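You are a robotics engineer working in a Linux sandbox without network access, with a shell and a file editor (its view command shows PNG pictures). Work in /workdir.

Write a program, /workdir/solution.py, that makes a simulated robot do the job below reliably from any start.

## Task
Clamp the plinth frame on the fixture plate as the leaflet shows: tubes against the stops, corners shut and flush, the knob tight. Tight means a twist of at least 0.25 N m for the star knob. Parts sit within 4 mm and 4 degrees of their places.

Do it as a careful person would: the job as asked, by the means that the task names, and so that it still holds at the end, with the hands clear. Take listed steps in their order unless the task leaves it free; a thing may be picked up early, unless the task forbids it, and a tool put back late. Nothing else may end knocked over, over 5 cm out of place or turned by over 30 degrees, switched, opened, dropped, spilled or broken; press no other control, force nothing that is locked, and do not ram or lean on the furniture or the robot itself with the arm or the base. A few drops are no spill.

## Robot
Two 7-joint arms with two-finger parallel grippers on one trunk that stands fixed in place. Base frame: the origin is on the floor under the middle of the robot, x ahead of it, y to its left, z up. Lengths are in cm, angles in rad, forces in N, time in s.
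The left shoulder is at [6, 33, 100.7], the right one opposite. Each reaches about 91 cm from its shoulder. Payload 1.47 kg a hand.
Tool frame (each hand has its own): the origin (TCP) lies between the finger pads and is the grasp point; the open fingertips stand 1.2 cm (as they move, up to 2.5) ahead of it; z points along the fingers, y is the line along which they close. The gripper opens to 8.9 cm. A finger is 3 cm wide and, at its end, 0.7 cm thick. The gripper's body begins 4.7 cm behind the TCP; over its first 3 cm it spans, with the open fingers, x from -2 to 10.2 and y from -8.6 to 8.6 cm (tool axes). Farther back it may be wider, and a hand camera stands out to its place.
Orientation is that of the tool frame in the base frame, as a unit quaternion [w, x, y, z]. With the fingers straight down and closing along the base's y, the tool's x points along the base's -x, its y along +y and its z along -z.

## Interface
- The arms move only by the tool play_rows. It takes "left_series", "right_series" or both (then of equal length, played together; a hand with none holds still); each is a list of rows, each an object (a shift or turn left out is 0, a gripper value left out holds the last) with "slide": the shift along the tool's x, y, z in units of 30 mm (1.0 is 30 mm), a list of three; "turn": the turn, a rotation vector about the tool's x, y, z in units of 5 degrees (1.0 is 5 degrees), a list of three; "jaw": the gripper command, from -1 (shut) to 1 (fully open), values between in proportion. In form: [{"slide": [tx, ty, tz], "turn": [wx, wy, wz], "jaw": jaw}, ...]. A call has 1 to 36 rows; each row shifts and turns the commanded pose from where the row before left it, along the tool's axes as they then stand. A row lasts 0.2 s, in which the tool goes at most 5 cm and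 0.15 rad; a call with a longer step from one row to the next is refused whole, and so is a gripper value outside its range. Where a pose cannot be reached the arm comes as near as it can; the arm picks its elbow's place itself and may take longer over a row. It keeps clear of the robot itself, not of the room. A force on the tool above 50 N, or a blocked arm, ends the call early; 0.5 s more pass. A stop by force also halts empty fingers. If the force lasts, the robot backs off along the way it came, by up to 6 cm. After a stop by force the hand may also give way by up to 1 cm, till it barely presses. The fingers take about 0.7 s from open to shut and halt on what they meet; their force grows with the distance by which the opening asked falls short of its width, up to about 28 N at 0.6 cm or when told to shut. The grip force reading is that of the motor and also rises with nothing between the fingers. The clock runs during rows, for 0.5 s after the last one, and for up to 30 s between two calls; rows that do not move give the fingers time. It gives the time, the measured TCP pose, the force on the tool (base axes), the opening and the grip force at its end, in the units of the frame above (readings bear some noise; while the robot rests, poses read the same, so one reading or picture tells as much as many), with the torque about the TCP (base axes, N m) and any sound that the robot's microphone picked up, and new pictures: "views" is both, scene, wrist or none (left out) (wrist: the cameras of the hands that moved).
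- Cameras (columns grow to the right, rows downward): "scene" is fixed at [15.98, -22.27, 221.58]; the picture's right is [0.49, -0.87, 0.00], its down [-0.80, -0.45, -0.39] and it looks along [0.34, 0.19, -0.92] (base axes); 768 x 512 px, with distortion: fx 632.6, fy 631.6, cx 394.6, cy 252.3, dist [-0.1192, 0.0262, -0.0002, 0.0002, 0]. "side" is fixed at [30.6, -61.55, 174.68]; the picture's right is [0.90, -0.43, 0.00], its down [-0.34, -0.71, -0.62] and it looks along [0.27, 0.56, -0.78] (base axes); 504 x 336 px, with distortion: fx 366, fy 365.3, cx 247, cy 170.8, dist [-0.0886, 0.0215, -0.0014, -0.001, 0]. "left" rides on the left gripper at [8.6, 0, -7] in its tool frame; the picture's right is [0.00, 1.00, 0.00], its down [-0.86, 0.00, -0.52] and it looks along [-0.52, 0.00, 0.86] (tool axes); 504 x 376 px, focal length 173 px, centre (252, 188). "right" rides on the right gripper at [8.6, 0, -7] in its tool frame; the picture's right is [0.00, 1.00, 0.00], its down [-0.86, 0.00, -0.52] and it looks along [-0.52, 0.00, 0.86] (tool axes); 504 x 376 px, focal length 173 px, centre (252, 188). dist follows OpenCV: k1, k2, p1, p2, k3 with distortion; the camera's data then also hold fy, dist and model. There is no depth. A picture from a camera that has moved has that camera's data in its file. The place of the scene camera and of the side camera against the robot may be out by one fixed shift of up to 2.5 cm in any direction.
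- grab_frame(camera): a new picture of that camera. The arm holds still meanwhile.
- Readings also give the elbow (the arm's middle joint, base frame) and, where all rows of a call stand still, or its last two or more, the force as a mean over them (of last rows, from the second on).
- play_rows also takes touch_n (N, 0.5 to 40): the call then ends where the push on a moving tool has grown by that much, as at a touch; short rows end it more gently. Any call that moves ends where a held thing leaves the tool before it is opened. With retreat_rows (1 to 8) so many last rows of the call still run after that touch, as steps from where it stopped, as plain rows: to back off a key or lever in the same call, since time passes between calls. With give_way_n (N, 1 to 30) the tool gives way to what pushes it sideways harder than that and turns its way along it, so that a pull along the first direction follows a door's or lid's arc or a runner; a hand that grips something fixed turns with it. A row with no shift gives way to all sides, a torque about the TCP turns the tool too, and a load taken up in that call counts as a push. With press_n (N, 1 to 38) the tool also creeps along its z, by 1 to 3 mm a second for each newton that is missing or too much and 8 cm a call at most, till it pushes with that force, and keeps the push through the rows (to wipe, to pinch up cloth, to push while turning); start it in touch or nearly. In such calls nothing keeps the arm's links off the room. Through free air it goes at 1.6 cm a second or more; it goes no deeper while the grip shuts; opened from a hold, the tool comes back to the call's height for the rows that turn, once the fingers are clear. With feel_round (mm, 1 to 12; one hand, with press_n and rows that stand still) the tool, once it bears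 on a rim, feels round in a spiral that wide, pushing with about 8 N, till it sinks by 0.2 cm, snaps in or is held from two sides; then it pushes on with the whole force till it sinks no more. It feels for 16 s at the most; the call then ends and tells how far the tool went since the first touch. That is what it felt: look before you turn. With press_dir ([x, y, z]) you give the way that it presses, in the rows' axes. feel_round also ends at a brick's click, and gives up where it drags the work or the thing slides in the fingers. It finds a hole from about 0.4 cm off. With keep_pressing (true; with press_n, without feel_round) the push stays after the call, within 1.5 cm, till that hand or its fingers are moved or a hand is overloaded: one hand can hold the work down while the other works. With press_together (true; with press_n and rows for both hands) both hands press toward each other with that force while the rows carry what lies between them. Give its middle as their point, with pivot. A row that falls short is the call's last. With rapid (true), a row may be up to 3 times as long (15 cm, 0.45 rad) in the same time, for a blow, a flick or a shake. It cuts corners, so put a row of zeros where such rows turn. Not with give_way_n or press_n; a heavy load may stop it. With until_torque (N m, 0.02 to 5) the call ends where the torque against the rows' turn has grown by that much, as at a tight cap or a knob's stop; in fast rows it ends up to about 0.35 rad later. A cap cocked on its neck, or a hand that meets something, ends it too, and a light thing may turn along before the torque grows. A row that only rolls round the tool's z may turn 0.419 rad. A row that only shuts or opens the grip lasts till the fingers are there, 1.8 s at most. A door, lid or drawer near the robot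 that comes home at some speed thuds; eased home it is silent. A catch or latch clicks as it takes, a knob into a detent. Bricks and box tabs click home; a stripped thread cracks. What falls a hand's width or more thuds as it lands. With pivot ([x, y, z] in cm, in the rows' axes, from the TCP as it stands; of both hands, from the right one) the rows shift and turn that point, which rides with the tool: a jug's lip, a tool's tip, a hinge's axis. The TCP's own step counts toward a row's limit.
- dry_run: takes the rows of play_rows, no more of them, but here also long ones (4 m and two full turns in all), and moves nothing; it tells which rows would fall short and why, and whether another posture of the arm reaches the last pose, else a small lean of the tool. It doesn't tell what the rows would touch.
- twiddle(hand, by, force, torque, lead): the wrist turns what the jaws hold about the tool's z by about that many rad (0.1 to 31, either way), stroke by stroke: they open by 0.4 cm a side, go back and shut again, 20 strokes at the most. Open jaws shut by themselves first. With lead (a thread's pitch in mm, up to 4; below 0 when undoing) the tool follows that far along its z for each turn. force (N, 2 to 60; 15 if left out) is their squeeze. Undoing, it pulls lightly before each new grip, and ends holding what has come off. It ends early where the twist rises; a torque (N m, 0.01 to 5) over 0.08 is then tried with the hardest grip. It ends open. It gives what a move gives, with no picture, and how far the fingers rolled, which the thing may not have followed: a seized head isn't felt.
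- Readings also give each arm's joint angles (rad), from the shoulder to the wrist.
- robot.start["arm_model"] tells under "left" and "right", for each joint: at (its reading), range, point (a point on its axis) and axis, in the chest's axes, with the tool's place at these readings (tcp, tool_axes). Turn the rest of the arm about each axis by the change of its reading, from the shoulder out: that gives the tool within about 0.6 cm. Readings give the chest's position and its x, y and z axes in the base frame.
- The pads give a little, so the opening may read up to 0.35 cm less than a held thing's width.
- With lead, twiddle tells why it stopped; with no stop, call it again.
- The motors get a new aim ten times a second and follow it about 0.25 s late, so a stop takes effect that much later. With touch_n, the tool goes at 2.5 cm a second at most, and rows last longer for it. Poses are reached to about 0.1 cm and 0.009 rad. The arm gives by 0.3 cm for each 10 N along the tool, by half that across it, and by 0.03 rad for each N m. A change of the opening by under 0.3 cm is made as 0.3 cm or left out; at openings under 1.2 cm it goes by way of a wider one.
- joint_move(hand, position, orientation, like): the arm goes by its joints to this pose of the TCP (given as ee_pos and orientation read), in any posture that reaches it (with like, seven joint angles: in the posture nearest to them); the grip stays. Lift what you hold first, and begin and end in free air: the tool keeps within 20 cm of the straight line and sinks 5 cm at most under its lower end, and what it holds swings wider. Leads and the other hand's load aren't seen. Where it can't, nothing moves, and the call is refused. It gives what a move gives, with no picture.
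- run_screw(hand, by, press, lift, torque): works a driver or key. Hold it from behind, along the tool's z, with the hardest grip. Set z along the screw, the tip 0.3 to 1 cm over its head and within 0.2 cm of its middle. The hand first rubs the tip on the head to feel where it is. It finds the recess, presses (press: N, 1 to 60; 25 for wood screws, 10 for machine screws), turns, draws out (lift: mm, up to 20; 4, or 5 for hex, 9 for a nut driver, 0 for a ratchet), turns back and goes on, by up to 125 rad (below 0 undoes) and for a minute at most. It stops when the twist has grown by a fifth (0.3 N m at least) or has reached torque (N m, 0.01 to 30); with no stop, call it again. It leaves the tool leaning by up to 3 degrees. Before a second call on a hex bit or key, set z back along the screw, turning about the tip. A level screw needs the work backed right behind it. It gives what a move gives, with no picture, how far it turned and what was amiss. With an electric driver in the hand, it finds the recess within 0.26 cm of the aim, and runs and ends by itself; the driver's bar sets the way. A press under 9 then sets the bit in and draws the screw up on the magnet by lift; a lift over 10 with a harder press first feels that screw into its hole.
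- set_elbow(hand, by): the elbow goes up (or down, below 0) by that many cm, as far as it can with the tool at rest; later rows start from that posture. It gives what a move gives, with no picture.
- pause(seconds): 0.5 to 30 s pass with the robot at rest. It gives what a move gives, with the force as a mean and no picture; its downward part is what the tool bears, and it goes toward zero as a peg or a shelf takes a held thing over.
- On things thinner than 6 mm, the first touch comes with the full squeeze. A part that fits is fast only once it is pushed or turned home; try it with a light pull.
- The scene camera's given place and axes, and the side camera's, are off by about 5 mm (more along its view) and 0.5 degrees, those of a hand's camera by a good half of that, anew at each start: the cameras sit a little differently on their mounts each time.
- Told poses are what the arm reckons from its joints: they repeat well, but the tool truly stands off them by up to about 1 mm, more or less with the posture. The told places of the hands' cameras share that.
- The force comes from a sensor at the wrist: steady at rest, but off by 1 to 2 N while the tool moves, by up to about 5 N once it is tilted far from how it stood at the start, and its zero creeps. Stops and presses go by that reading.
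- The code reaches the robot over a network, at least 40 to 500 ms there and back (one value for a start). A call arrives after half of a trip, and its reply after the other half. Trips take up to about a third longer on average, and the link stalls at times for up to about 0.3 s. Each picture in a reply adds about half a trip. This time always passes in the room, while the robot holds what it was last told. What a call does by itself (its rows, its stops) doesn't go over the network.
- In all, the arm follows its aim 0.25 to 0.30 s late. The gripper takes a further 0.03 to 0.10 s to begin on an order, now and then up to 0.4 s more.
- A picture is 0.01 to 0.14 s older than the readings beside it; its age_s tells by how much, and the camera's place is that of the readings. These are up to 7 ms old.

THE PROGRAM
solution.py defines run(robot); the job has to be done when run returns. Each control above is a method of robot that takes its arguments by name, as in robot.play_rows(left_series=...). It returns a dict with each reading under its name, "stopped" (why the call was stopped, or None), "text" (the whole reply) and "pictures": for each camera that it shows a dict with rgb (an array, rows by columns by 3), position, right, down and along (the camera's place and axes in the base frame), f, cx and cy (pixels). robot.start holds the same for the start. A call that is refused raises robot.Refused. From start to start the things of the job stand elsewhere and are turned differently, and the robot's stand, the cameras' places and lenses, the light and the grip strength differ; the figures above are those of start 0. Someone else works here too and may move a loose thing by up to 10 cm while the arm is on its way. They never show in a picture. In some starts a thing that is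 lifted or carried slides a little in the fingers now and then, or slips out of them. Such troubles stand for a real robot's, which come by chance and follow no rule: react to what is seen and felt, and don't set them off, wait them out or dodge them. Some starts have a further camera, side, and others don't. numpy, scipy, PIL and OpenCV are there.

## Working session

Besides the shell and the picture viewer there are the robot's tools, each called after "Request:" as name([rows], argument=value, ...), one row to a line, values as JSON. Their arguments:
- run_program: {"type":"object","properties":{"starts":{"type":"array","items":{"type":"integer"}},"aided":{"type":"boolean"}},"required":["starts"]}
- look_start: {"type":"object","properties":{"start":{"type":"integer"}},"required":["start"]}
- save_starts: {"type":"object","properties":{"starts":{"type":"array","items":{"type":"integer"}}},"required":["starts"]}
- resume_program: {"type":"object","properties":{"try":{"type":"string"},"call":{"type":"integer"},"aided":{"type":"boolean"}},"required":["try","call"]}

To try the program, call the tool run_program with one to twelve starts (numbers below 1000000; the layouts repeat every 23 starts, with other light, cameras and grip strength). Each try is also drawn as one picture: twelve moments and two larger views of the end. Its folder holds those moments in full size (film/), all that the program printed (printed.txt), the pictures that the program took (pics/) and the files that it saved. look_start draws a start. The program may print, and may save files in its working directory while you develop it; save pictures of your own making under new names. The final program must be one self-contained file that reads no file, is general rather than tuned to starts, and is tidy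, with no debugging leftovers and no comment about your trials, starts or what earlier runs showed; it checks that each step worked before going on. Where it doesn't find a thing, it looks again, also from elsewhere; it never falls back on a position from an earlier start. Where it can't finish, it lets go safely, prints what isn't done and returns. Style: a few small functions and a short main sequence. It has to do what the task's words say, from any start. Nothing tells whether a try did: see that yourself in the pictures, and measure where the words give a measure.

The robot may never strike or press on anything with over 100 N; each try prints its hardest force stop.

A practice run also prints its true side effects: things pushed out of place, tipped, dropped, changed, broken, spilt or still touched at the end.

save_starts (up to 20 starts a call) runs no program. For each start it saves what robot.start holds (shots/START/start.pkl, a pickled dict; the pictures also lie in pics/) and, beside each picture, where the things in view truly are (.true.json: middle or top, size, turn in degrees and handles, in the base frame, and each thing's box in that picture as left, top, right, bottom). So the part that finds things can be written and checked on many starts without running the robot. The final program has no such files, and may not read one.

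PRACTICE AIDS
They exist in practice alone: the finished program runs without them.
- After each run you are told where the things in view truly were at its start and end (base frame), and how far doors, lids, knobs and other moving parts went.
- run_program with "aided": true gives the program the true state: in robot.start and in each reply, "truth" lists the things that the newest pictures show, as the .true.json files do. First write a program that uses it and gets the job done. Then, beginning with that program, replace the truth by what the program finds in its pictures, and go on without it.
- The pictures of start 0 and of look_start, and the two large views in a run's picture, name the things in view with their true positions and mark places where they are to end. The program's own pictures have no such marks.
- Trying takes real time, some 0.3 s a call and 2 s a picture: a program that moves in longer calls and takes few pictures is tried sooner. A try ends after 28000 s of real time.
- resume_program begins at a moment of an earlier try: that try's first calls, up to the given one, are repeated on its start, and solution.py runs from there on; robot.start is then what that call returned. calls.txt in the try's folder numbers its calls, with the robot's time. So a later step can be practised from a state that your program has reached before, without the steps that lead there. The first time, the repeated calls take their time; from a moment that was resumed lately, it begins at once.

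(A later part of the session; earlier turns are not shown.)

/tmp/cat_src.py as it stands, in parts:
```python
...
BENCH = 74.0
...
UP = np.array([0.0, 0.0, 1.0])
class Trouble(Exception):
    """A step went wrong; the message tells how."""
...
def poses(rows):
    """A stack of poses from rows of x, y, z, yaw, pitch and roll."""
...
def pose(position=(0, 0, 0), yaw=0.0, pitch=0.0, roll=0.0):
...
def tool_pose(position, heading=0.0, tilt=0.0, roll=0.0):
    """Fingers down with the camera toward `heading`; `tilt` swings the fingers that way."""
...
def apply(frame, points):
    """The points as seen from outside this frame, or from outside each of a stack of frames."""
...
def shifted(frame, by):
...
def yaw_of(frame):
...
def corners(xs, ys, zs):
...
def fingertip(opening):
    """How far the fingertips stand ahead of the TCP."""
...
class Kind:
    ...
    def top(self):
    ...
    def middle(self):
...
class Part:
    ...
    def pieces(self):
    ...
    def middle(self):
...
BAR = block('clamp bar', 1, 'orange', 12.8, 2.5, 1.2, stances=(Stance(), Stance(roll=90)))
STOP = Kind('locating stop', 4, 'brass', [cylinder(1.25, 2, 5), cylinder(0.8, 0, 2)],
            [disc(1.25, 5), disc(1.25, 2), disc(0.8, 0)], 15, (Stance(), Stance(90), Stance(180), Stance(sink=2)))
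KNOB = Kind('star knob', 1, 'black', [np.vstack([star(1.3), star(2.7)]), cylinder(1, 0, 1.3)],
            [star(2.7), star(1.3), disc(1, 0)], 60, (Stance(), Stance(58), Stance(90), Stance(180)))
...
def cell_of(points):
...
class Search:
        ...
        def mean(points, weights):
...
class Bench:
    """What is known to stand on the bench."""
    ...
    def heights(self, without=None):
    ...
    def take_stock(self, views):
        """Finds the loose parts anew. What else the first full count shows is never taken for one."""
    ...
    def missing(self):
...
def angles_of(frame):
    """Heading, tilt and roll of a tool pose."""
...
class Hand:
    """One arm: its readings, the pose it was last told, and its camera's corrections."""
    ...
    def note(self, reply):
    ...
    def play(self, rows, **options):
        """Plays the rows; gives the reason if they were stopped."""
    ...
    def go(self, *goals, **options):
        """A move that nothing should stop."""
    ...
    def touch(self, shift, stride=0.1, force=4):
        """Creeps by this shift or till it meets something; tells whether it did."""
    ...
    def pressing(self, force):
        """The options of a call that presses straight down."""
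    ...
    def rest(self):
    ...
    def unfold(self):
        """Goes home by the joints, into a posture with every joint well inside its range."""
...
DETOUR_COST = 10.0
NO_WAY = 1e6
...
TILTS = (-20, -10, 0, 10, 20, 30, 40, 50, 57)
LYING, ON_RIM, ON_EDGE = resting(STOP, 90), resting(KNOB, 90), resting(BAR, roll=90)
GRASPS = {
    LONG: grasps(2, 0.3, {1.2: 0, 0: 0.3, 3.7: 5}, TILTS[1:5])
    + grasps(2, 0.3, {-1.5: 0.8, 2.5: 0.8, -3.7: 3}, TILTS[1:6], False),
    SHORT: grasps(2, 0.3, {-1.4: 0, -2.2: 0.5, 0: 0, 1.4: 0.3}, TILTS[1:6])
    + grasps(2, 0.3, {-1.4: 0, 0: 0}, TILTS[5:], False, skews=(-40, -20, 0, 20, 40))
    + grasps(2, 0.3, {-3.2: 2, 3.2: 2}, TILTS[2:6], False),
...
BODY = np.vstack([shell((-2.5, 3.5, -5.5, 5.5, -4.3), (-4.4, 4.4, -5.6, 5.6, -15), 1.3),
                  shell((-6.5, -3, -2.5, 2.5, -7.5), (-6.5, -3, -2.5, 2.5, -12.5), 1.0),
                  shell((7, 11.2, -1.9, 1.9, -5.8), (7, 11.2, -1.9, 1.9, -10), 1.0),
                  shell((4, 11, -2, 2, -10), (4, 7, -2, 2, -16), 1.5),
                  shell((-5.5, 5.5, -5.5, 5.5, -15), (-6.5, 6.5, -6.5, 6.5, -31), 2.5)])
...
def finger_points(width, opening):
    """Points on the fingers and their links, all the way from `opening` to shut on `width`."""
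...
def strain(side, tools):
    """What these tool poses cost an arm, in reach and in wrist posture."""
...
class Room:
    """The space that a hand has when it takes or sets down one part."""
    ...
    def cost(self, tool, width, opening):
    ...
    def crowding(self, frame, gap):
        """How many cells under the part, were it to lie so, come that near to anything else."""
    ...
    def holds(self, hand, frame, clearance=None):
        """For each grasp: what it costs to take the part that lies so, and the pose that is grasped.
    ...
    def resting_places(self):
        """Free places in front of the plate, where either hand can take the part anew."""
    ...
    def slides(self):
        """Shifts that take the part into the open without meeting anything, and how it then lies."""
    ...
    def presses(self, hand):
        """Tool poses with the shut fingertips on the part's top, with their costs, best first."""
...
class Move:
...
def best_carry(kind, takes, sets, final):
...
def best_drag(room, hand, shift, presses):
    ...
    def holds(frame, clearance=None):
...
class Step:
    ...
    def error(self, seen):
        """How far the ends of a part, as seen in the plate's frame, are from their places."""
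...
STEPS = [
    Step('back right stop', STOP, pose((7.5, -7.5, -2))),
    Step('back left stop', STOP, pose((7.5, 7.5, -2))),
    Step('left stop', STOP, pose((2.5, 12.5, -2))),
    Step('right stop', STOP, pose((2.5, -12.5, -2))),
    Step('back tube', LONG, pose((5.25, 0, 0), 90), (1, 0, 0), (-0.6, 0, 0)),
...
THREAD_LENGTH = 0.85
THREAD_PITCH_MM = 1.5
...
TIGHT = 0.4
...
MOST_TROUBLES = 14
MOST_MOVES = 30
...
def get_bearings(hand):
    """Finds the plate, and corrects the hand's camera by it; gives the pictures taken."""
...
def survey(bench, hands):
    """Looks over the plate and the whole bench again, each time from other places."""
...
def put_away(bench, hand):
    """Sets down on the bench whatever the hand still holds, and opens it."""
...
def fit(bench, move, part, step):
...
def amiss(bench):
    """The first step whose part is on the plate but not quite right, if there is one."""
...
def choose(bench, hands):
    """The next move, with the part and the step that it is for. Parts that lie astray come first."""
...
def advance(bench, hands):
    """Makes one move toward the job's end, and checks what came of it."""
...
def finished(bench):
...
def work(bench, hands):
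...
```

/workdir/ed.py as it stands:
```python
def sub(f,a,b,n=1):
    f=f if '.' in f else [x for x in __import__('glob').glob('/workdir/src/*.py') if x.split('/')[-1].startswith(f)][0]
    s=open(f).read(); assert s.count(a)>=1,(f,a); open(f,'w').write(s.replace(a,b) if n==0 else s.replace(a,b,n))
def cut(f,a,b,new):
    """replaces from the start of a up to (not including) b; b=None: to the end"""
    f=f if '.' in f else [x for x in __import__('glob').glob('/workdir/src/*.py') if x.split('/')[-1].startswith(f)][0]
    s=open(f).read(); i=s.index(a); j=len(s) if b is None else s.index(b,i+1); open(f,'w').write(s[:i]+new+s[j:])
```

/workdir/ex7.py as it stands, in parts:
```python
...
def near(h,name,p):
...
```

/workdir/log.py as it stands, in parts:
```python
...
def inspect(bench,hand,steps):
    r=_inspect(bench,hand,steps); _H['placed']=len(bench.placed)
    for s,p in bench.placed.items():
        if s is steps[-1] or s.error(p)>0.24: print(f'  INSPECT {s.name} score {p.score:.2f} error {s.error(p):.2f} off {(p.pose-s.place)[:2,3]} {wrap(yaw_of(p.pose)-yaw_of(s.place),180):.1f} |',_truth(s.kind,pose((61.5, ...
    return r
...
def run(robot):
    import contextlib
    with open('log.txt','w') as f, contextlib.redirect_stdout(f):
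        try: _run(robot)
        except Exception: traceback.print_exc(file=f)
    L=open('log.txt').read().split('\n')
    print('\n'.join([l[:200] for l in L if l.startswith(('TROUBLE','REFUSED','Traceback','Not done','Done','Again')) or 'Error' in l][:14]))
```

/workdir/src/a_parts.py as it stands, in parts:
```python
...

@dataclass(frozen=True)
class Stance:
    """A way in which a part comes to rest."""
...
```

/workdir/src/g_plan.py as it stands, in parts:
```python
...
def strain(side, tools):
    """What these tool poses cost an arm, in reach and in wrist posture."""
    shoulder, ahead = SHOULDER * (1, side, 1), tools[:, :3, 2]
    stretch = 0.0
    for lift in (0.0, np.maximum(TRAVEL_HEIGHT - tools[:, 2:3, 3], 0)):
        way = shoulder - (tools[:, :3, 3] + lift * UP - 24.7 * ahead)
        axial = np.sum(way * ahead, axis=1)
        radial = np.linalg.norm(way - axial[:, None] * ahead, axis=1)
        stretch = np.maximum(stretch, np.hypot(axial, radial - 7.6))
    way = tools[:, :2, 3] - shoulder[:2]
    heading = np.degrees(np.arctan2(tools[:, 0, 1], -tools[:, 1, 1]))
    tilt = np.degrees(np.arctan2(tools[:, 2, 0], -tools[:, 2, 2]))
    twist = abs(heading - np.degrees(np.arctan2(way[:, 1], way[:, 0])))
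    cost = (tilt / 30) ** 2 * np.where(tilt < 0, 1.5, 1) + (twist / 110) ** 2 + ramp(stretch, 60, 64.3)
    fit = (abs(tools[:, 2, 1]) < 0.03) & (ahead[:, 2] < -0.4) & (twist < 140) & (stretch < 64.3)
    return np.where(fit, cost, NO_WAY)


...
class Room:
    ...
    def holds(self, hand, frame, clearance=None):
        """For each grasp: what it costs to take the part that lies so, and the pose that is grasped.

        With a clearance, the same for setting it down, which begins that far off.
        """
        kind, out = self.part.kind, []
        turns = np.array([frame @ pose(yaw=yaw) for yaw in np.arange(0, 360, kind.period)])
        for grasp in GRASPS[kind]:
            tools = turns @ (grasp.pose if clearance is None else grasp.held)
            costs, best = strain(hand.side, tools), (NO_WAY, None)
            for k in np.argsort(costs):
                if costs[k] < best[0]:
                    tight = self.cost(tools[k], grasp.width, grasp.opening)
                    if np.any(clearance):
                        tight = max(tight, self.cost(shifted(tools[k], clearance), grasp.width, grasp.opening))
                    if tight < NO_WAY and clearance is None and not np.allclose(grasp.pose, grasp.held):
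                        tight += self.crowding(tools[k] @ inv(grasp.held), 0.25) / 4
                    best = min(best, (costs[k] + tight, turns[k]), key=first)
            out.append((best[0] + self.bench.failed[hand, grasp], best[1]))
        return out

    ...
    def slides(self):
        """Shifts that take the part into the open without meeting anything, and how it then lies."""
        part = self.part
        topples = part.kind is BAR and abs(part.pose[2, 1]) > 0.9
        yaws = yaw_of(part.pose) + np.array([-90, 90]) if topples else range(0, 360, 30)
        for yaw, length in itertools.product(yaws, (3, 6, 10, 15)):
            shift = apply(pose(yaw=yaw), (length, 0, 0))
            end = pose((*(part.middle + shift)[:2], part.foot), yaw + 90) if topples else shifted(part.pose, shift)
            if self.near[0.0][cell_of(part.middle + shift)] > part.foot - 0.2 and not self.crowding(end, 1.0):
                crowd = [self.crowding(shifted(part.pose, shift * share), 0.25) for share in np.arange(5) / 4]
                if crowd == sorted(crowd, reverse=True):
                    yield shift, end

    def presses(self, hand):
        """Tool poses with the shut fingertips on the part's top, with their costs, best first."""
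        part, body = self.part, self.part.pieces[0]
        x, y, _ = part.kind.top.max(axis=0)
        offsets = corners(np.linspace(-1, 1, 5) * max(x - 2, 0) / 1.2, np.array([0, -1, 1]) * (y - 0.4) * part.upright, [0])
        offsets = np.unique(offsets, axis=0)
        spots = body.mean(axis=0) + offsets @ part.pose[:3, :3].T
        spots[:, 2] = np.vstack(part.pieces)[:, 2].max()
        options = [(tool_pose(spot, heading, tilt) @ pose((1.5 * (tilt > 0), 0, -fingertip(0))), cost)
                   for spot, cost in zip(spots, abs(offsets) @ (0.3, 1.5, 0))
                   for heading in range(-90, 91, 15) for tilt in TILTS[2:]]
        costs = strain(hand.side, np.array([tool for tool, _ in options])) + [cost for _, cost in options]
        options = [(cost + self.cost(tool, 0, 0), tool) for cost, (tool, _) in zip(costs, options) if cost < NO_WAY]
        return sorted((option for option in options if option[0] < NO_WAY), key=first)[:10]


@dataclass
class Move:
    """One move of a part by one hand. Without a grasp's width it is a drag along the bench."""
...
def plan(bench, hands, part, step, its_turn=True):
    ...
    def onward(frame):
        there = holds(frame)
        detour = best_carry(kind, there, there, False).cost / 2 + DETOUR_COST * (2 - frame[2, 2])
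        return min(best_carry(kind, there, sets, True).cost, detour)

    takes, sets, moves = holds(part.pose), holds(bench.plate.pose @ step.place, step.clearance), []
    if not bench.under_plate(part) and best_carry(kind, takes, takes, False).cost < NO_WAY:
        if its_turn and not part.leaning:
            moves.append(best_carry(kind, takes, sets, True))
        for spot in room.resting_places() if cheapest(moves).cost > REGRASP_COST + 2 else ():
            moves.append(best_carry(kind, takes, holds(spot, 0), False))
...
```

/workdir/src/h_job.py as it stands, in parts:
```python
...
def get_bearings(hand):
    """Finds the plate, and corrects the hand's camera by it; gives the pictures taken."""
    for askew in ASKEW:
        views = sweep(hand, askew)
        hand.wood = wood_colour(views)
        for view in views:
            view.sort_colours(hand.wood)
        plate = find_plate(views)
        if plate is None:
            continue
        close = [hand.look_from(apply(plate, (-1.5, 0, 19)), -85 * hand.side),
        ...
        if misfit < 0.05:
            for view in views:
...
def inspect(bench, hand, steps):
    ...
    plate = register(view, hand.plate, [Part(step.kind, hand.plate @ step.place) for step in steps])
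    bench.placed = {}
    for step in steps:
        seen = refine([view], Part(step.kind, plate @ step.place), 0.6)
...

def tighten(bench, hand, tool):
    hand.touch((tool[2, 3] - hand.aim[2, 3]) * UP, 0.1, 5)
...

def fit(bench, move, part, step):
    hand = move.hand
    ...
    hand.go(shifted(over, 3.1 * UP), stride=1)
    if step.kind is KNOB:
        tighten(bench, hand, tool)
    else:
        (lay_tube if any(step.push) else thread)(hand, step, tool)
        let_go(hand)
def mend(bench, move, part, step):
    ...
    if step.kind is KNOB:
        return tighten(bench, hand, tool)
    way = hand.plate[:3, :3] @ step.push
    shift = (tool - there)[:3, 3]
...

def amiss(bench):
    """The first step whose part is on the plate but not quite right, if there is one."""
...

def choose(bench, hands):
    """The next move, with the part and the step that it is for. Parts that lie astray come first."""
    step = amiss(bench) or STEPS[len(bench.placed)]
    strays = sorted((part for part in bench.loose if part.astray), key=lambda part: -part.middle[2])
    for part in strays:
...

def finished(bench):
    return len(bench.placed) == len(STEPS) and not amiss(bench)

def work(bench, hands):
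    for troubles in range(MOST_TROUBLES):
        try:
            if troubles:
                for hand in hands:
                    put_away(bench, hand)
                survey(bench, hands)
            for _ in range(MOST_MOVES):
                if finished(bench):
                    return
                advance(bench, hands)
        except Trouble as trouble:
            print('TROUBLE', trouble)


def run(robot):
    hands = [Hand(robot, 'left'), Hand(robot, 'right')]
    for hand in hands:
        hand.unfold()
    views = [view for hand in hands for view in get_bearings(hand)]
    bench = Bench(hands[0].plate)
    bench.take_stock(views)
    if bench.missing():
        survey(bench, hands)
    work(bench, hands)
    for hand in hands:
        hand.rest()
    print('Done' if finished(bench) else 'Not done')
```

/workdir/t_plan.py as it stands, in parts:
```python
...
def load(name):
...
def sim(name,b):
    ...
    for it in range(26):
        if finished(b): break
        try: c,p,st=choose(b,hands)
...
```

```bash
cd /workdir && cat /tmp/a.txt /tmp/b.txt | grep -E "NO WAY|ENDLESS|Error" | cut -c1-520; echo; cat /tmp/a.txt /tmp/b.txt | grep -v -E "NO WAY|ENDLESS|Error" | grep -E "up-1|up0.5|no .* found" | cut -c1-420
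```

```text
015/6:029 0s MEND loc up1.0 c0 r w2.5 [69,-2,81] t10>10 | MEND loc up1.0 c0 l w2.5 [69,14,81] t-0>-0 | MEND loc up1.0 c0 l w2.5 [64,18,81] t-0>-0 | NO WAY locating stop [ 84.6 -18.7  75.2] up0.0
015/6:049 0s MEND loc up1.0 c0 r w2.5 [69,-2,81] t10>10 | MEND loc up1.0 c0 l w2.5 [69,14,81] t-0>-0 | MEND loc up1.0 c0 l w2.5 [64,18,81] t-0>-0 | NO WAY locating stop [ 84.5 -18.9  75.2] up0.0
016/23:049 15s STAGE sta up-1.0 c28 r w4.2 [52,-1,81] t50>-40 | DRAG sho up1.0 c7 l w0.0 [83,34,79] t40>40 | STAGE sta up0.0 c22 l w4.2 [46,6,77] t-0>-0 | STAGE sta up0.0 c22 l w4.2 [46,-2,77] t-0>-0 | STAGE sta up0.0 c22 l w4.2 [46,-2,77] t-0>-0 | STAGE sta up0.0 c22 l w4.2 [46,-2,77] t-0>-0 | STAGE sta up0.0 c22 l w4.2 [46,-2,77] t-0>-0 | STAGE sta up0.0 c22 l w4.2 [46,-2,77] t-0>-0 | STAGE sta up0.0 c22 l w4.2 [46,-2,77] t-0>-0 | STAGE sta up0.0 c22 l w4.2 [46,-2,77] t-0>-0 | STAGE sta up0.0 c22 l w4.2 [46,-2,77
016/24:049 2s STAGE loc up1.0 c3 r w2.5 [66,-1,83] t10>10 | STAGE lon up1.0 c5 l w2.0 [63,14,81] t-0>-0 | STAGE sho up1.0 c3 l w2.0 [68,15,81] t-0>-0 | NO WAY locating stop [74.5  8.4 75.2] up0.0
016/27:034 19s DRAG cla up0.0 c16 l w0.0 [63,5,83] t10>10 | STAGE loc up0.0 c8 r w2.5 [63,-1,81] t-0>-0 | STAGE cla up1.0 c3 l w2.5 [65,20,81] t-0>-0 | NO WAY locating stop [76.8 -4.3 76.8] up-0.9
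016/28:138 14s STAGE lon up1.0 c4 r w2.0 [67,2,81] t10>10 | STAGE sho up1.0 c2 l w2.0 [57,10,81] t-0>-0 | STAGE loc up1.0 c2 l w2.5 [65,18,81] t-0>-0 | DRAG sho up1.0 c8 l w0.0 [90,37,79] t40>40 | STAGE sta up-1.0 c28 l w4.2 [57,31,77] t-40>50 | STAGE sta up0.0 c22 l w4.2 [45,-2,77] t-0>-0 | STAGE sta up0.0 c22 l w4.2 [45,-2,77] t-0>-0 | STAGE sta up0.0 c22 l w4.2 [45,-2,77] t-0>-0 | STAGE sta up0.0 c22 l w4.2 [45,-2,77] t-0>-0 | STAGE sta up0.0 c22 l w4.2 [45,-2,77] t-0>-0 | STAGE sta up0.0 c22 l w4.2 [45,-2,77] t
015/6:039 0s MEND loc up1.0 c0 r w2.5 [69,-2,81] t10>10 | MEND loc up1.0 c0 l w2.5 [69,14,81] t-0>-0 | MEND loc up1.0 c0 l w2.5 [64,18,81] t-0>-0 | NO WAY locating stop [ 84.5 -18.9  75.2] up0.0
015/6:059 0s MEND loc up1.0 c0 r w2.5 [69,-2,81] t10>10 | MEND loc up1.0 c0 l w2.5 [69,14,81] t-0>-0 | MEND loc up1.0 c0 l w2.5 [64,18,81] t-0>-0 | NO WAY locating stop [ 84.8 -18.5  75.2] up0.0
016/23:064 15s STAGE sta up-1.0 c28 r w4.2 [53,1,81] t-40>50 | DRAG sho up1.0 c7 l w0.0 [83,34,79] t40>40 | DRAG cla up1.0 c5 r w0.0 [62,-13,78] t-0>-0 | STAGE sta up0.0 c22 r w4.2 [46,6,77] t-0>-0 | STAGE sta up0.0 c22 r w4.2 [46,6,77] t-0>-0 | STAGE sta up0.0 c22 r w4.2 [46,6,77] t-0>-0 | STAGE sta up0.0 c22 r w4.2 [46,6,77] t-0>-0 | STAGE sta up0.0 c22 r w4.2 [46,6,77] t-0>-0 | STAGE sta up0.0 c22 r w4.2 [46,6,77] t-0>-0 | STAGE sta up0.0 c22 r w4.2 [46,6,77] t-0>-0 | STAGE sta up0.0 c22 r w4.2 [46,6,77] t-0>-0 
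016/25:067 23s STAGE loc up0.0 c11 l w6.4 [67,19,81] t-0>-0 | STAGE lon up1.0 c4 l w2.0 [66,4,81] t-10>-10 | DRAG sho up1.0 c5 l w0.0 [56,25,78] t-0>-0 | DRAG cla up1.0 c5 r w0.0 [45,1,78] t-0>-0 | DRAG sta up-1.0 c36 r w0.0 [65,-22,79] t-0>-0 | STAGE sta up-1.0 c28 r w4.2 [61,-22,77] t50>-40 | STAGE sta up0.0 c22 l w4.2 [45,6,77] t-0>-0 | STAGE sta up0.0 c22 l w4.2 [45,-2,77] t-0>-0 | STAGE sta up0.0 c22 l w4.2 [45,-2,77] t-0>-0 | STAGE sta up0.0 c22 l w4.2 [45,-2,77] t-0>-0 | STAGE sta up0.0 c22 l w4.2 [45,-2,77]
016/28:151 14s STAGE lon up1.0 c4 r w2.0 [67,3,81] t10>10 | STAGE sho up1.0 c2 l w2.0 [57,11,81] t-0>-0 | STAGE loc up1.0 c2 l w2.5 [65,18,81] t-0>-0 | DRAG sho up1.0 c8 l w0.0 [90,37,79] t40>40 | STAGE sta up-1.0 c28 l w4.2 [57,31,77] t-40>50 | STAGE sta up0.0 c22 l w4.2 [45,-2,77] t-0>-0 | STAGE sta up0.0 c22 l w4.2 [45,-2,77] t-0>-0 | STAGE sta up0.0 c22 l w4.2 [45,-2,77] t-0>-0 | STAGE sta up0.0 c22 l w4.2 [45,-2,77] t-0>-0 | STAGE sta up0.0 c22 l w4.2 [45,-2,77] t-0>-0 | STAGE sta up0.0 c22 l w4.2 [45,-2,77] t
```

```bash
cd /workdir && export OMP_NUM_THREADS=1 && cat > /tmp/d.py <<'E'
import sys; sys.path.insert(0,'/workdir')
from t_plan import *
b=load('016/28:138')
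k=[p for p in b.loose if p.kind is KNOB][0]; b.loose=[k]
k.pose=pose((45,-2,BENCH),0)@ON_RIM
room=Room(b,k)
tk={h:room.holds(h,k.pose) for h in hands}
spot=next(room.resting_places()); print(spot[:3,3])
st={h:room.holds(h,spot,0) for h in hands}
for h in hands:
  for g,t,s in zip(GRASPS[KNOB],tk[h],st[h]):
    if g.width>4: print(h.name,round(t[0],1),round(s[0],1),angles_of(ON_RIM@g.held).round(),angles_of(g.held).round(),g.held[:3,3].round(1), apply(g.held,BODY)[:,2].min().round(2),apply(g.held,finger_points(4.2,5.4))[:,2].min().round(2))
E
python3 /tmp/d.py
```

```text
[45.5   6.07 74.  ]
left 1000000.0 1.8 [  0. -50.  -0.] [-0. 40. -0.] [-1.1  0.   3.2] 4.77 0.24
left 1000000.0 2.8 [  0. -40.  -0.] [ 0. 50. -0.] [-1.2  0.   2.9] 2.75 0.06
left 0.1 1000000.0 [ 0. -0. -0.] [-0. 90.  0.] [-0.8  0.   1.4] -5.15 -0.35
left 1.9 1000000.0 [-0. 40. -0.] [180.  50. 180.] [-1.2  0.  -0.2] -25.11 -4.39
left 2.9 1000000.0 [-0. 50. -0.] [180.  40. 180.] [-1.1  0.  -0.5] -28.43 -5.03
left 1000000.0 1000000.0 [180. -50.   0.] [  0. -40. 180.] [-1.1 -0.  -0.5] -28.43 -5.03
left 1000000.0 1000000.0 [180. -40.   0.] [  0. -50. 180.] [-1.2 -0.  -0.2] -25.11 -4.39
left 1000000.0 1000000.0 [180.  -0.   0.] [-180.  -90.    0.] [-0.8 -0.   1.4] -9.85 -0.35
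left 1000000.0 1000000.0 [180.  40.   0.] [180. -50.  -0.] [-1.2 -0.   2.9] -1.95 0.06
left 1000000.0 3.3 [180.  50.   0.] [180. -40.  -0.] [-1.1 -0.   3.2] 0.45 0.24
right 1000000.0 1.8 [  0. -50.  -0.] [-0. 40. -0.] [-1.1  0.   3.2] 4.77 0.24
right 1000000.0 2.8 [  0. -40.  -0.] [ 0. 50. -0.] [-1.2  0.   2.9] 2.75 0.06
right 0.1 1000000.0 [ 0. -0. -0.] [-0. 90.  0.] [-0.8  0.   1.4] -5.15 -0.35
right 1.9 1000000.0 [-0. 40. -0.] [180.  50. 180.] [-1.2  0.  -0.2] -25.11 -4.39
right 2.9 1000000.0 [-0. 50. -0.] [180.  40. 180.] [-1.1  0.  -0.5] -28.43 -5.03
right 1000000.0 1000000.0 [180. -50.   0.] [  0. -40. 180.] [-1.1 -0.  -0.5] -28.43 -5.03
right 1000000.0 1000000.0 [180. -40.   0.] [  0. -50. 180.] [-1.2 -0.  -0.2] -25.11 -4.39
right 1000000.0 1000000.0 [180.  -0.   0.] [-180.  -90.    0.] [-0.8 -0.   1.4] -9.85 -0.35
right 1000000.0 1000000.0 [180.  40.   0.] [180. -50.  -0.] [-1.2 -0.   2.9] -1.95 0.06
right 1000000.0 3.1 [180.  50.   0.] [180. -40.  -0.] [-1.1 -0.   3.2] 0.45 0.24<sys>:0: UserWarning: Gimbal lock detected. Setting third angle to zero since it is not possible to uniquely determine all angles.
```

```bash
cd /workdir && export OMP_NUM_THREADS=1 && cat > /tmp/e.py <<'E'
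import sys; sys.path.insert(0,'/workdir')
from ed import *
sub('g_',"""        detour = best_carry(kind, there, there, False).cost / 2 + DETOUR_COST * (2 - frame[2, 2])
        return min(best_carry(kind, there, sets, True).cost, detour)

    takes, sets, moves = holds(part.pose), holds(bench.plate.pose @ step.place, step.clearance), []
""","""        return min(best_carry(kind, there, sets, True).cost,
                   best_carry(kind, there, rests, False).cost + DETOUR_COST,
                   best_carry(kind, there, there, False).cost / 2 + DETOUR_COST * (3 - frame[2, 2]))

    takes, sets = holds(part.pose), holds(bench.plate.pose @ step.place, step.clearance)
    rests, moves = holds(next(room.resting_places(), part.pose), 0), []
""")
sub('g_',"""        topples = part.kind is BAR and abs(part.pose[2, 1]) > 0.9
        yaws = yaw_of(part.pose) + np.array([-90, 90]) if topples else range(0, 360, 30)
        for yaw, length in itertools.product(yaws, (3, 6, 10, 15)):
""","""        topples, yaws = part.kind is BAR and abs(part.pose[2, 1]) > 0.9, range(0, 360, 30)
        if topples:
            yaws = yaw_of(part.pose) + np.array([-90, 90])
        if part.kind is STOP and not part.leaning:
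            yaws = yaw_of(part.pose @ pose(pitch=-90)) + np.array([0, -20, 20, 180, 160, 200])
        for yaw, length in itertools.product(yaws, (3, 6, 10, 15, 22)):
""")
E
python3 /tmp/e.py; cat > /tmp/d.py <<'E'
import sys; sys.path.insert(0,'/workdir')
from t_plan import *
for n in ('015/6:029','016/24:049'):
    b=load(n)
    k=[p for p in b.loose if p.kind is STOP and not p.upright][0]
    print(k.middle,k.pose[:3,2].round(2),[(p.kind.name,p.middle.round(1).tolist()) for p in b.things if np.linalg.norm(p.middle[:2]-k.middle[:2])<22])
    room=Room(b,k)
    print([s.round(1).tolist() for s,e in room.slides()])
    for h in hands: print(h.name,[(round(c,1),angles_of(t).round().tolist()) for c,t in room.presses(h)])
E
python3 /tmp/d.py; python3 t_plan.py 016/28:138 016/23:064 016/25:067 016/24:049 | cut -c1-600
```

```text
016/28:138 7s STAGE lon up1.0 c4 r w2.0 [67,2,81] t10>10 | STAGE sho up1.0 c2 l w2.0 [57,10,81] t-0>-0 | STAGE loc up1.0 c2 l w2.5 [65,18,81] t-0>-0 | DRAG sho up1.0 c8 l w0.0 [90,37,79] t40>40 | STAGE sta up-1.0 c38 l w4.2 [57,31,77] t-40>50 | STAGE sta up0.0 c19 l w4.2 [45,-2,77] t-0>-0 | STAGE sta up0.0 c8 r w4.2 [44,-3,77] t50>-40
016/23:064 6s STAGE sta up-1.0 c28 r w4.2 [53,-1,81] t-50>40 | DRAG sho up1.0 c7 l w0.0 [83,34,79] t40>40 | DRAG cla up1.0 c5 r w0.0 [62,-13,78] t-0>-0 | STAGE sta up0.0 c8 l w4.2 [44,6,77] t50>-40
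016/25:067 18s STAGE loc up0.0 c11 l w6.4 [67,19,81] t-0>-0 | STAGE lon up1.0 c4 l w2.0 [66,4,81] t-10>-10 | DRAG sho up1.0 c5 l w0.0 [56,25,78] t-0>-0 | DRAG cla up1.0 c5 r w0.0 [45,1,78] t-0>-0 | DRAG sta up-1.0 c46 r w0.0 [65,-22,79] t-0>-0 | STAGE sta up-1.0 c38 r w4.2 [61,-22,77] t50>-40 | STAGE sta up0.0 c19 r w4.2 [45,6,77] t-0>-0 | STAGE sta up0.0 c8 r w4.2 [44,5,77] t50>-40
016/24:049 3s STAGE loc up1.0 c3 r w2.5 [66,-1,83] t10>10 | STAGE lon up1.0 c5 l w2.0 [63,14,81] t-0>-0 | STAGE sho up1.0 c3 l w2.0 [68,15,81] t-0>-0 | NO WAY locating stop [74.5  8.4 75.2] up0.0Traceback (most recent call last):
  File "/tmp/d.py", line 6, in <module>
    print(k.middle,k.pose[:3,2].round(2),[(p.kind.name,p.middle.round(1).tolist()) for p in b.things if np.linalg.norm(p.middle[:2]-k.middle[:2])<22])
                                                                                                                       ^^^^^^^^
  File "/tmp/cat_src.py", line 168, in middle
    return apply(self.pose, self.kind.middle)
                            ^^^^^^^^^^^^^^^^
  File "/tmp/cat_src.py", line 149, in middle
    return UP * self.top[:, 2].max() / 2
                ^^^^^^^^
  File "/tmp/cat_src.py", line 145, in top
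    return self.faces[0]
           ~~~~~~~~~~^^^
IndexError: list index out of range
```

```bash
cd /workdir && export OMP_NUM_THREADS=1 && sed -i 's/for p in b.things if/for p in b.things[1:] if/' /tmp/d.py && python3 /tmp/d.py 2>&1 | cut -c1-700
```

```text
[ 84.57 -18.74  75.25] [-0.54  0.84  0.  ] [('rack', [71.9, -23.7, 75.2]), ('locating stop', [84.6, -18.7, 75.2])]
[[1.6, -2.5, 0.0], [3.3, -5.0, 0.0], [5.4, -8.4, 0.0], [8.2, -12.6, 0.0], [0.7, -2.9, 0.0], [1.3, -5.8, 0.0], [2.2, -9.7, 0.0], [2.4, -1.8, 0.0], [4.8, -3.6, 0.0], [8.0, -6.0, 0.0]]
left []
right []
[74.53  8.36 75.25] [ 0.15 -0.99  0.  ] [('leaflet', [76.2, 6.1, 87.2]), ('long tube', [63.3, 11.1, 79.1]), ('short tube', [67.6, 14.7, 79.1]), ('locating stop', [66.3, -1.0, 80.6]), ('locating stop', [74.5, 8.4, 75.2])]
[]
left [(np.float64(1.7), [-45.0, 30.0, -0.0]), (np.float64(1.8), [-0.0, 40.0, -0.0]), (np.float64(1.8), [-45.0, 40.0, -0.0]), (np.float64(1.8), [-60.0, 30.0, 0.0]), (np.float64(1.9), [-60.0, 40.0, -0.0]), (np.float64(2.5), [-15.0, 40.0, -0.0]), (np.float64(2.5), [-30.0, 40.0, -0.0]), (np.float64(2.6), [45.0, 30.0, -0.0]), (np.float64(2.6), [15.0, 40.0, -0.0]), (np.float64(3.2), [-15.0, 30.0, -0.0])]
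right [(np.float64(1.9), [-0.0, 40.0, -0.0]), (np.float64(2.1), [45.0, 30.0, -0.0]), (np.float64(2.5), [15.0, 40.0, -0.0]), (np.float64(3.2), [-15.0, 40.0, -0.0]), (np.float64(3.6), [15.0, 30.0, -0.0]), (np.float64(3.9), [0.0, 30.0, -0.0])]
```

```bash
cd /workdir && export OMP_NUM_THREADS=1 && cat > /tmp/d.py <<'E'
import sys; sys.path.insert(0,'/workdir')
from t_plan import *
b=load('015/6:029')
k=[p for p in b.loose if p.kind is STOP and not p.upright][0]
h=b.heights()
im=np.clip((h-74)*25,0,255).astype(np.uint8); im=cv2.applyColorMap(im,cv2.COLORMAP_JET); im[b.clutter>74]//=2
cv2.imwrite('v/c.png',cv2.resize(im[::-1,::-1],None,fx=1.6,fy=1.6,interpolation=0))
room=Room(b,k)
for hd,tl in ((45,57),(45,50),(60,57),(30,57),(30,50)):
    t=tool_pose(k.middle+1.25*UP,hd,tl)@pose((1.5,0,-fingertip(0)))
    body=apply(t,BODY); bad=body[:,2]<room.near[1.0][cell_of(body)]
    f=apply(t,finger_points(0,0)); bf=f[:,2]<room.near[.25][cell_of(f)]
    print(hd,tl,strain(-1,t[None]),body[bad][:3].round(1).tolist(),f[bf][:3].round(1).tolist())
E
python3 /tmp/d.py
```

```text
45 57 [3.71] [] []
45 50 [2.88] [[83.8, -16.9, 90.3], [84.1, -16.5, 90.9], [84.5, -16.1, 91.5]] []
60 57 [4.16] [] []
30 57 [3.64] [] []
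30 50 [2.81] [[80.7, -16.0, 84.7], [81.3, -17.1, 84.7], [84.3, -16.7, 90.3]] [[80.8, -16.3, 82.4], [80.0, -16.0, 81.7], [80.5, -15.7, 82.4]]
```

View /workdir/v/c.png

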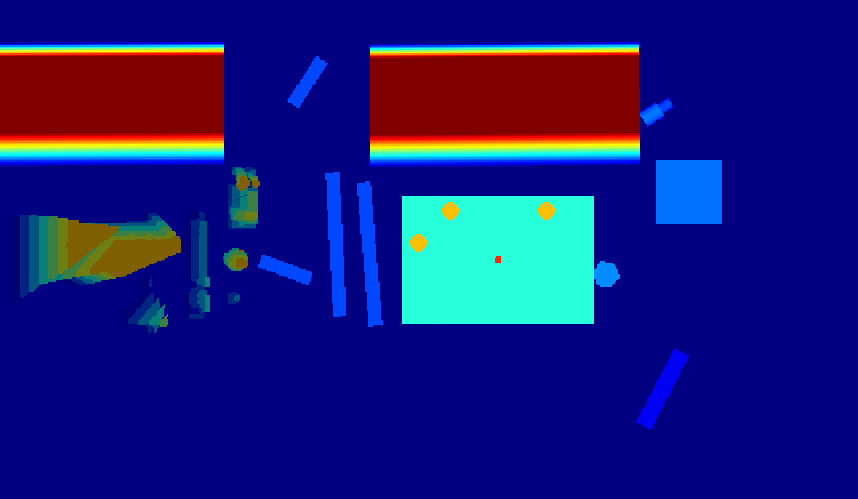

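```bash
cd /workdir && export OMP_NUM_THREADS=1 && cat > /tmp/e.py <<'E'
import sys; sys.path.insert(0,'/workdir')
from ed import *
cut('g_',"        topples, yaws = part.kind is BAR","            shift = apply(pose(yaw=yaw)","""        topples, yaws = part.kind is BAR and abs(part.pose[2, 1]) > 0.9, range(0, 360, 30)
        if topples:
            yaws = yaw_of(part.pose) + np.array([-90, 90])
        if part.kind is STOP and not part.leaning:
            yaws = [yaw for yaw in yaws if abs(pose(yaw=yaw)[:3, 0] @ part.pose[:3, 2]) > 0.9]
        for yaw, length in itertools.product(yaws, (3, 6, 10, 15, 22, 30)):
""")
cut('g_',"    def presses(self, hand):","@dataclass\nclass Move",'''    def presses(self, hand):
        """The best tool poses with the shut fingertips on the part's top, with their costs."""
        part = self.part
        x, y, _ = part.kind.top.max(axis=0)
        offsets = np.unique(corners(np.linspace(-1, 1, 5) * max(x - 2, 0) / 1.2,
                                    np.array([0, -1, 1]) * (y - 0.4) * part.upright, [0]), axis=0)
        centre = (*part.pieces[0].mean(axis=0)[:2], np.vstack(part.pieces)[:, 2].max())
        rows = np.array([(*offset, *angles) for offset in offsets
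                         for angles in itertools.product(range(-90, 91, 15), TILTS[2:], (0, -20, 20))])
        spots = centre + rows[:, :3] @ part.pose[:3, :3].T
        corner = np.c_[np.sign(rows[:, 4:]) * (1.5, -0.5), np.outer(np.ones(len(rows)), (-fingertip(0), 0, 0, 0))]
        tools = poses(np.c_[spots, rows[:, 3:] * (1, -1, 1) + (0, 0, 180)]) @ poses(corner)
        costs = strain(hand.side, tools) + abs(rows) @ (0.3, 1.5, 0, 0, 0, 0.15)
        options = ((costs[k] + self.cost(tools[k], 0, 0), tools[k]) for k in np.argsort(costs) if costs[k] < NO_WAY)
        return sorted(itertools.islice((option for option in options if option[0] < NO_WAY), 30), key=first)


''')
sub('g_',"    fit = (abs(tools[:, 2, 1]) < 0.03) & (ahead","    fit = (ahead")
sub('g_',"costs, best = strain(hand.side, tools), (NO_WAY, None)","costs, best = strain(hand.side, tools) + NO_WAY * (abs(tools[:, 2, 1]) > 0.03), (NO_WAY, None)")
sub('g_',"""    heading = np.degrees(np.arctan2(tools[:, 0, 1], -tools[:, 1, 1]))
    tilt = np.degrees(np.arctan2(tools[:, 2, 0], -tools[:, 2, 2]))
""","""    heading = np.degrees(np.arctan2(tools[:, 0, 1], -tools[:, 1, 1]))
    tilt = np.degrees(np.arctan2(tools[:, 2, 0], -tools[:, 2, 2]))
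""")
E
python3 /tmp/e.py; cat > /tmp/d.py <<'E'
import sys; sys.path.insert(0,'/workdir')
from t_plan import *
for r in (20,-20):
    t=tool_pose((0,0,0),0,0,r); print(r,apply(t,[(0,.75,2.47),(0,-.75,2.47)]).round(2))
E
python3 /tmp/d.py;  python3 t_plan.py 015/6:029 016/24:049 016/27:034 L5 L22 L17| cut -c1-600
```

```text
20 [[ 0.    0.14 -2.58]
 [ 0.    1.55 -2.06]]
-20 [[ 0.   -1.55 -2.06]
 [ 0.   -0.14 -2.58]]
015/6:029 0s MEND loc up1.0 c0 r w2.5 [69,-2,81] t10>10 | MEND loc up1.0 c0 l w2.5 [69,14,81] t-0>-0 | MEND loc up1.0 c0 l w2.5 [64,18,81] t-0>-0 | NO WAY locating stop [ 84.6 -18.7  75.2] up0.0
016/24:049 3s STAGE loc up1.0 c3 r w2.5 [66,-1,83] t10>10 | STAGE lon up1.0 c5 l w2.0 [63,14,81] t-0>-0 | STAGE sho up1.0 c3 l w2.0 [68,15,81] t-0>-0 | NO WAY locating stop [74.5  8.4 75.2] up0.0
016/27:034 20s DRAG cla up0.0 c16 l w0.0 [63,5,83] t10>10 | STAGE loc up0.0 c8 r w2.5 [63,-1,81] t-0>-0 | STAGE cla up1.0 c3 l w2.5 [65,20,81] t-0>-0 | NO WAY locating stop [76.8 -4.3 76.8] up-0.9
L5 5s DRAG sho up1.0 c7 l w0.0 [90,36,79] t40>40 | DRAG lon up1.0 c5 l w0.0 [64,25,79] t10>10
L22 6s STAGE sho up1.0 c6 l w2.0 [73,38,77] t-0>-0 | DRAG sho up1.0 c8 l w0.0 [91,36,79] t40>40 | DRAG cla up1.0 c5 r w0.0 [63,-12,78] t-0>-0
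L17 5s DRAG sho up1.0 c7 l w0.0 [86,40,79] t30>30 | DRAG lon up1.0 c6 l w0.0 [62,23,79] t10>10 | DRAG cla up1.0 c5 l w0.0 [47,0,78] t-0>-0
```

```bash
cd /workdir && export OMP_NUM_THREADS=1 && cat > /tmp/d.py <<'E'
import sys; sys.path.insert(0,'/workdir')
from t_plan import *
for n in ('015/6:029','016/24:049'):
    b=load(n)
    k=[p for p in b.loose if p.kind is STOP and not p.upright][0]; b.loose=[k]
    room=Room(b,k)
    P={h:room.presses(h) for h in hands}
    for h in hands: print(h.name,[(round(float(c),1),angles_of(t).round().tolist()) for c,t in P[h][:5]])
    print([(s.round(1).tolist(),[round(float(best_drag(room,h,s,P[h]).cost),1) for h in hands]) for s,e in room.slides()])
    for L in (0,5,10,15,22,30):
        for s in (1,-1): print(L*s,room.crowding(shifted(k.pose,(0,L*s,0)),.25),room.crowding(shifted(k.pose,(0,L*s,0)),1),end=' | ')
    print()
E
python3 /tmp/d.py
```

```text
left []
right []
[([1.5, -2.6, 0.0], [1000000.0, 1000000.0]), ([3.0, -5.2, 0.0], [1000000.0, 1000000.0]), ([5.0, -8.7, 0.0], [1000000.0, 1000000.0]), ([7.5, -13.0, 0.0], [1000000.0, 1000000.0])]
0 5 28 | 0 5 28 | 5 187 187 | -5 0 0 | 10 187 187 | -10 0 0 | 15 187 187 | -15 17 17 | 22 187 187 | -22 187 187 | 30 187 187 | -30 162 162 | 
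left [(1.7, [-45.0, 30.0, -0.0]), (1.8, [-0.0, 40.0, -0.0]), (1.8, [-45.0, 40.0, -0.0]), (1.8, [-60.0, 30.0, 0.0]), (1.9, [-60.0, 40.0, -0.0])]
right [(1.8, [45.0, 40.0, -0.0]), (1.9, [60.0, 40.0, -0.0]), (1.9, [-0.0, 40.0, -0.0]), (2.1, [45.0, 30.0, -0.0]), (2.4, [60.0, 30.0, -0.0])]
[([0.0, 30.0, 0.0], [3.9, 1000000.0])]
0 6 46 | 0 6 46 | 5 6 46 | -5 6 46 | 10 6 46 | -10 6 46 | 15 6 46 | -15 6 46 | 22 0 1 | -22 1 36 | 30 0 0 | -30 187 187 | 
```

```bash
cd /workdir && export OMP_NUM_THREADS=1 && cat > /tmp/d.py <<'E'
import sys; sys.path.insert(0,'/workdir')
from t_plan import *
b=load('015/6:029')
k=[p for p in b.loose if p.kind is STOP and not p.upright][0]
room=Room(b,k); c=k.pieces[0].mean(axis=0)+1.25*UP; print(c,b.leaflets[0].pose[:3,3],b.leaflets[1].pose[:3,3])
for hd,tl,r in ((45,57,0),(60,57,0),(30,57,0),(0,30,20),(0,30,-20),(0,40,20),(30,40,20),(30,50,20),(15,30,30)):
    t=tool_pose(c,hd,tl,r)@pose((1.5,-.5*np.sign(r),-fingertip(0)))
    body=apply(t,BODY); bad=body[:,2]<room.near[1.0][cell_of(body)]
    f=apply(t,finger_points(0,0)); bf=f[:,2]<room.near[.25][cell_of(f)]
    print(hd,tl,r,strain(-1,t[None]).round(1),body[bad][:3].round(1).tolist(),f[bf][:3].round(1).tolist())
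E
python3 /tmp/d.py
```

```text
[ 84.02 -17.9   76.5 ] [76.02  4.95 74.  ] [76.1  69.92 74.  ]
45 57 0 [3.7] [] [[85.0, -16.3, 79.0], [84.9, -16.2, 79.0], [84.6, -16.3, 78.7]]
60 57 0 [4.] [] [[84.6, -16.2, 79.0], [84.4, -16.4, 78.7], [84.5, -16.1, 79.0]]
30 57 0 [3.6] [] [[85.2, -16.4, 79.0], [80.1, -16.2, 81.0], [80.5, -16.0, 81.7]]
0 30 20 [1.2] [[80.4, -14.6, 84.1], [81.2, -14.6, 84.6], [81.9, -14.6, 85.0]] [[81.1, -16.3, 82.9], [81.8, -16.3, 83.4], [82.5, -16.3, 83.8]]
0 30 -20 [2.] [[80.8, -10.9, 80.0], [80.1, -10.5, 80.9], [79.4, -10.1, 81.7]] [[82.3, -16.3, 79.3], [82.1, -16.1, 79.6], [82.5, -16.1, 79.9]]
0 40 20 [1.9] [[80.5, -14.6, 84.5], [81.1, -14.6, 85.1], [81.8, -14.6, 85.6]] [[80.6, -16.3, 82.9], [81.3, -16.3, 83.4], [81.9, -16.3, 84.0]]
30 40 20 [2.6] [[81.8, -16.7, 85.8], [86.8, -16.9, 90.2], [87.4, -16.6, 90.7]] [[85.3, -16.3, 78.3], [85.6, -16.1, 78.6], [85.4, -16.4, 79.0]]
30 50 20 [3.1] [] [[85.2, -16.3, 79.0], [84.9, -16.3, 78.7], [85.1, -16.2, 79.0]]
15 30 30 [2.3] [[81.3, -16.8, 85.4], [82.0, -16.6, 85.8], [82.7, -16.4, 86.2]] [[86.1, -16.3, 78.5], [85.7, -16.3, 78.3], [86.1, -16.2, 78.5]]
```

```bash
cd /workdir && export OMP_NUM_THREADS=1 && cat > /tmp/e.py <<'E'
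import sys; sys.path.insert(0,'/workdir')
from ed import *
sub('g_',"""                                    np.array([0, -1, 1]) * (y - 0.4) * part.upright, [0]), axis=0)""","""                                    np.array([0, -1, 1]) * (y - 0.4) * part.upright,
                                    np.array([0, -1, 1]) * (part.kind is STOP)), axis=0)""")
sub('g_',"(0.3, 1.5, 0, 0, 0, 0.15)","(0.3, 1.5, 1.5, 0, 0, 0.15)")
E
python3 /tmp/e.py;  python3 t_plan.py 015/6:029 016/24:049 | cut -c1-600
```

```text
015/6:029 5s MEND loc up1.0 c0 r w2.5 [69,-2,81] t10>10 | MEND loc up1.0 c0 l w2.5 [69,14,81] t-0>-0 | MEND loc up1.0 c0 l w2.5 [64,18,81] t-0>-0 | DRAG loc up0.0 c28 r w0.0 [83,-19,79] t57>57 | STAGE loc up0.0 c10 r w5.3 [90,-30,77] t57>-33 | DRAG sta up1.0 c5 l w0.0 [60,-12,79] t10>10
016/24:049 3s STAGE loc up1.0 c3 r w2.5 [66,-1,83] t10>10 | STAGE lon up1.0 c5 l w2.0 [63,14,81] t-0>-0 | STAGE sho up1.0 c3 l w2.0 [68,15,81] t-0>-0 | NO WAY locating stop [74.5  8.4 75.2] up0.0
```

```bash
cd /workdir && export OMP_NUM_THREADS=1 && cat > /tmp/e.py <<'E'
import sys; sys.path.insert(0,'/workdir')
from ed import *
cut('h_',"def tighten(bench, hand, tool):","def fit(bench, move",'''def twiddle(hand, by, torque):
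    """Screws the knob down, or up; gives the reason if that ended early."""
    lead = THREAD_PITCH_MM * np.sign(by)
    return hand.note(hand.robot.twiddle(hand=hand.name, by=by, force=15, torque=torque, lead=lead))


def tighten(bench, hand, tool):
    start, hand.load = hand.pose[2, 3], None
    stopped = next(filter(None, (twiddle(hand, 15, TIGHT) for _ in range(5))), '')
    down = hand.pose[2, 3] < max(start - THREAD_LENGTH / 2, tool[2, 3] + 0.3)
    bench.tight = down and 'torque asked for' in stopped
    hand.go(shifted(hand.aim, 10 * UP))
    hand.unfold()


def loosen(bench, hand):
    bench.tight = False
    twiddle(hand, -4, 3 * TIGHT)
    hand.go(shifted(hand.aim, 10 * UP))
    hand.unfold()


def start_knob(hand, tool):
    """Sets the knob on the stud's end."""
    hand.touch((tool[2, 3] - hand.aim[2, 3]) * UP, 0.1, 5)
    if hand.pose[2, 3] > tool[2, 3] + THREAD_LENGTH + 0.7:
        raise Trouble('the knob did not find the stud')
    hand.play([{}] * 3, feel_round=5, **hand.pressing(8))


''')
sub('h_',"""    if step.kind is KNOB:
        tighten(bench, hand, tool)
""","""    if step.kind is KNOB:
        start_knob(hand, tool)
        tighten(bench, hand, tool)
""")
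sub('h_',"        return tighten(bench, hand, tool)\n","        return loosen(bench, hand) if bench.tight else tighten(bench, hand, tool)\n")
cut('h_',"def amiss(bench):","def choose(",'''def out_of_place(bench):
    """The steps whose parts are on the plate but not quite right."""
    def tolerance(step):
        fresh = any(step.push) and step is STEPS[len(bench.placed) - 1]
        return min((0.12 if fresh else 0.25) + 0.03 * bench.mended[step], 0.38)

    return [step for step, seen in bench.placed.items() if step.kind is not KNOB and step.error(seen) > tolerance(step)]


def undone(bench):
    """The steps that are still to be done or mended, in their order."""
    off = out_of_place(bench)
    return [step for step in STEPS if step not in bench.placed or step in off or (step.kind is KNOB and not bench.tight)]


''')
sub('h_',"    step = amiss(bench) or STEPS[len(bench.placed)]\n","    step = STEPS[-1] if bench.tight else undone(bench)[0]\n")
cut('h_',"def finished(bench):",None,'''def work(bench, hands):
    """Goes on till nothing is undone, and takes stock anew after each trouble."""
    for troubles in range(MOST_TROUBLES):
        try:
            if troubles or bench.missing():
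                for hand in hands:
                    put_away(bench, hand)
                survey(bench, hands)
            for _ in range(MOST_MOVES):
                if not undone(bench):
                    return
                advance(bench, hands)
        except Trouble as trouble:
            print(f'Looking again, since {trouble}.')


def run(robot):
    hands = [Hand(robot, 'left'), Hand(robot, 'right')]
    try:
        views = [view for hand in hands for view in get_bearings(hand)]
    except Trouble as trouble:
        return print(f'Nothing is done, since {trouble}.')
    bench = Bench(hands[0].plate)
    bench.take_stock(views)
    work(bench, hands)
    for hand in hands:
        with contextlib.suppress(Trouble):
            put_away(bench, hand)
            hand.rest()
    left = ', '.join(step.name for step in undone(bench))
    return print(f'Not done: {left}.' if left else 'The frame is clamped.')
''')
sub('h_','''    """Finds the plate, and corrects the hand's camera by it; gives the pictures taken."""
''','''    """Finds the plate, and corrects the hand's camera by it; gives the pictures taken."""
    hand.unfold()
''')
sub('h_',"    bench.placed = {}\n    for step in steps:","    bench.placed = {}\n    for step in steps:")
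sub('log.py',"('TROUBLE','REFUSED','Traceback','Not done','Done','Again')","('Looking','REFUSED','Traceback','Not done','The frame','Nothing')")
sub('log.py',"""    for s,p in bench.placed.items():
        if s is steps[-1] or s.error(p)>0.24: print(""","""    print('  ERRS',' '.join(f'{s.error(p):.2f}/{p.score:.2f}' for s,p in bench.placed.items()))
    for s,p in bench.placed.items():
        if s is steps[-1] or s.error(p)>0.24 or (len(steps)==10 and any(s.push)): print(""")
sub('t_plan.py',"if finished(b): break","if not undone(b): break")
E
python3 /tmp/e.py; grep -n "bench.tight" src/*.py; cat tr.py sh.py
```

```text
src/h_job.py:227:    bench.tight = down and 'torque asked for' in stopped
src/h_job.py:233:    bench.tight = False
src/h_job.py:272:        return loosen(bench, hand) if bench.tight else tighten(bench, hand, tool)
src/h_job.py:294:    return [step for step in STEPS if step not in bench.placed or step in off or (step.kind is KNOB and not bench.tight)]
src/h_job.py:299:    step = STEPS[-1] if bench.tight else undone(bench)[0]
import sys,re
f=sys.argv[1]; n=int(sys.argv[2]) if len(sys.argv)>2 else 3
L=open(f+'/log.txt').read().split('\n'); keep=set()
for i,l in enumerate(L):
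    if l.startswith(('TROUBLE','REFUSED','Traceback')): keep|=set(range(i-n,i+1))
    if l.startswith('==') or 'TEXT' in l: keep.add(i)
    if l.startswith('STOCK') and 's' in sys.argv[3:]: keep.add(i)
for i in sorted(keep):
    if i>=0:
        l=re.sub(r' +',' ',L[i]).replace('locating ','').replace('stopped in ','').replace('the commanded pose is now the measured one','').replace('hand out of reach, approached as far as the arm can:','OOR')
        print(l[:420 if l.startswith('STOCK') else 230])
import sys,re
L=[l for l in open(sys.argv[1]+'/log.txt').read().split('\n') if 'stops so far' not in l]
pat=sys.argv[2]; n=int(sys.argv[3]); k=int(sys.argv[4]) if len(sys.argv)>4 else 0; skip=int(sys.argv[5]) if len(sys.argv)>5 else 0
i=[i for i,l in enumerate(L) if pat in l][k]
for l in L[i+skip:i+n]:
    l=re.sub(r' +',' ',l).replace('fit.','').replace('take.','').replace('approach.','').replace('inspect.inspect','inspect').replace('[ ','[').replace(' ]',']')
    print(re.sub(r'STOP stopped in row.*touch.*','TOUCH',l)[:150])
```

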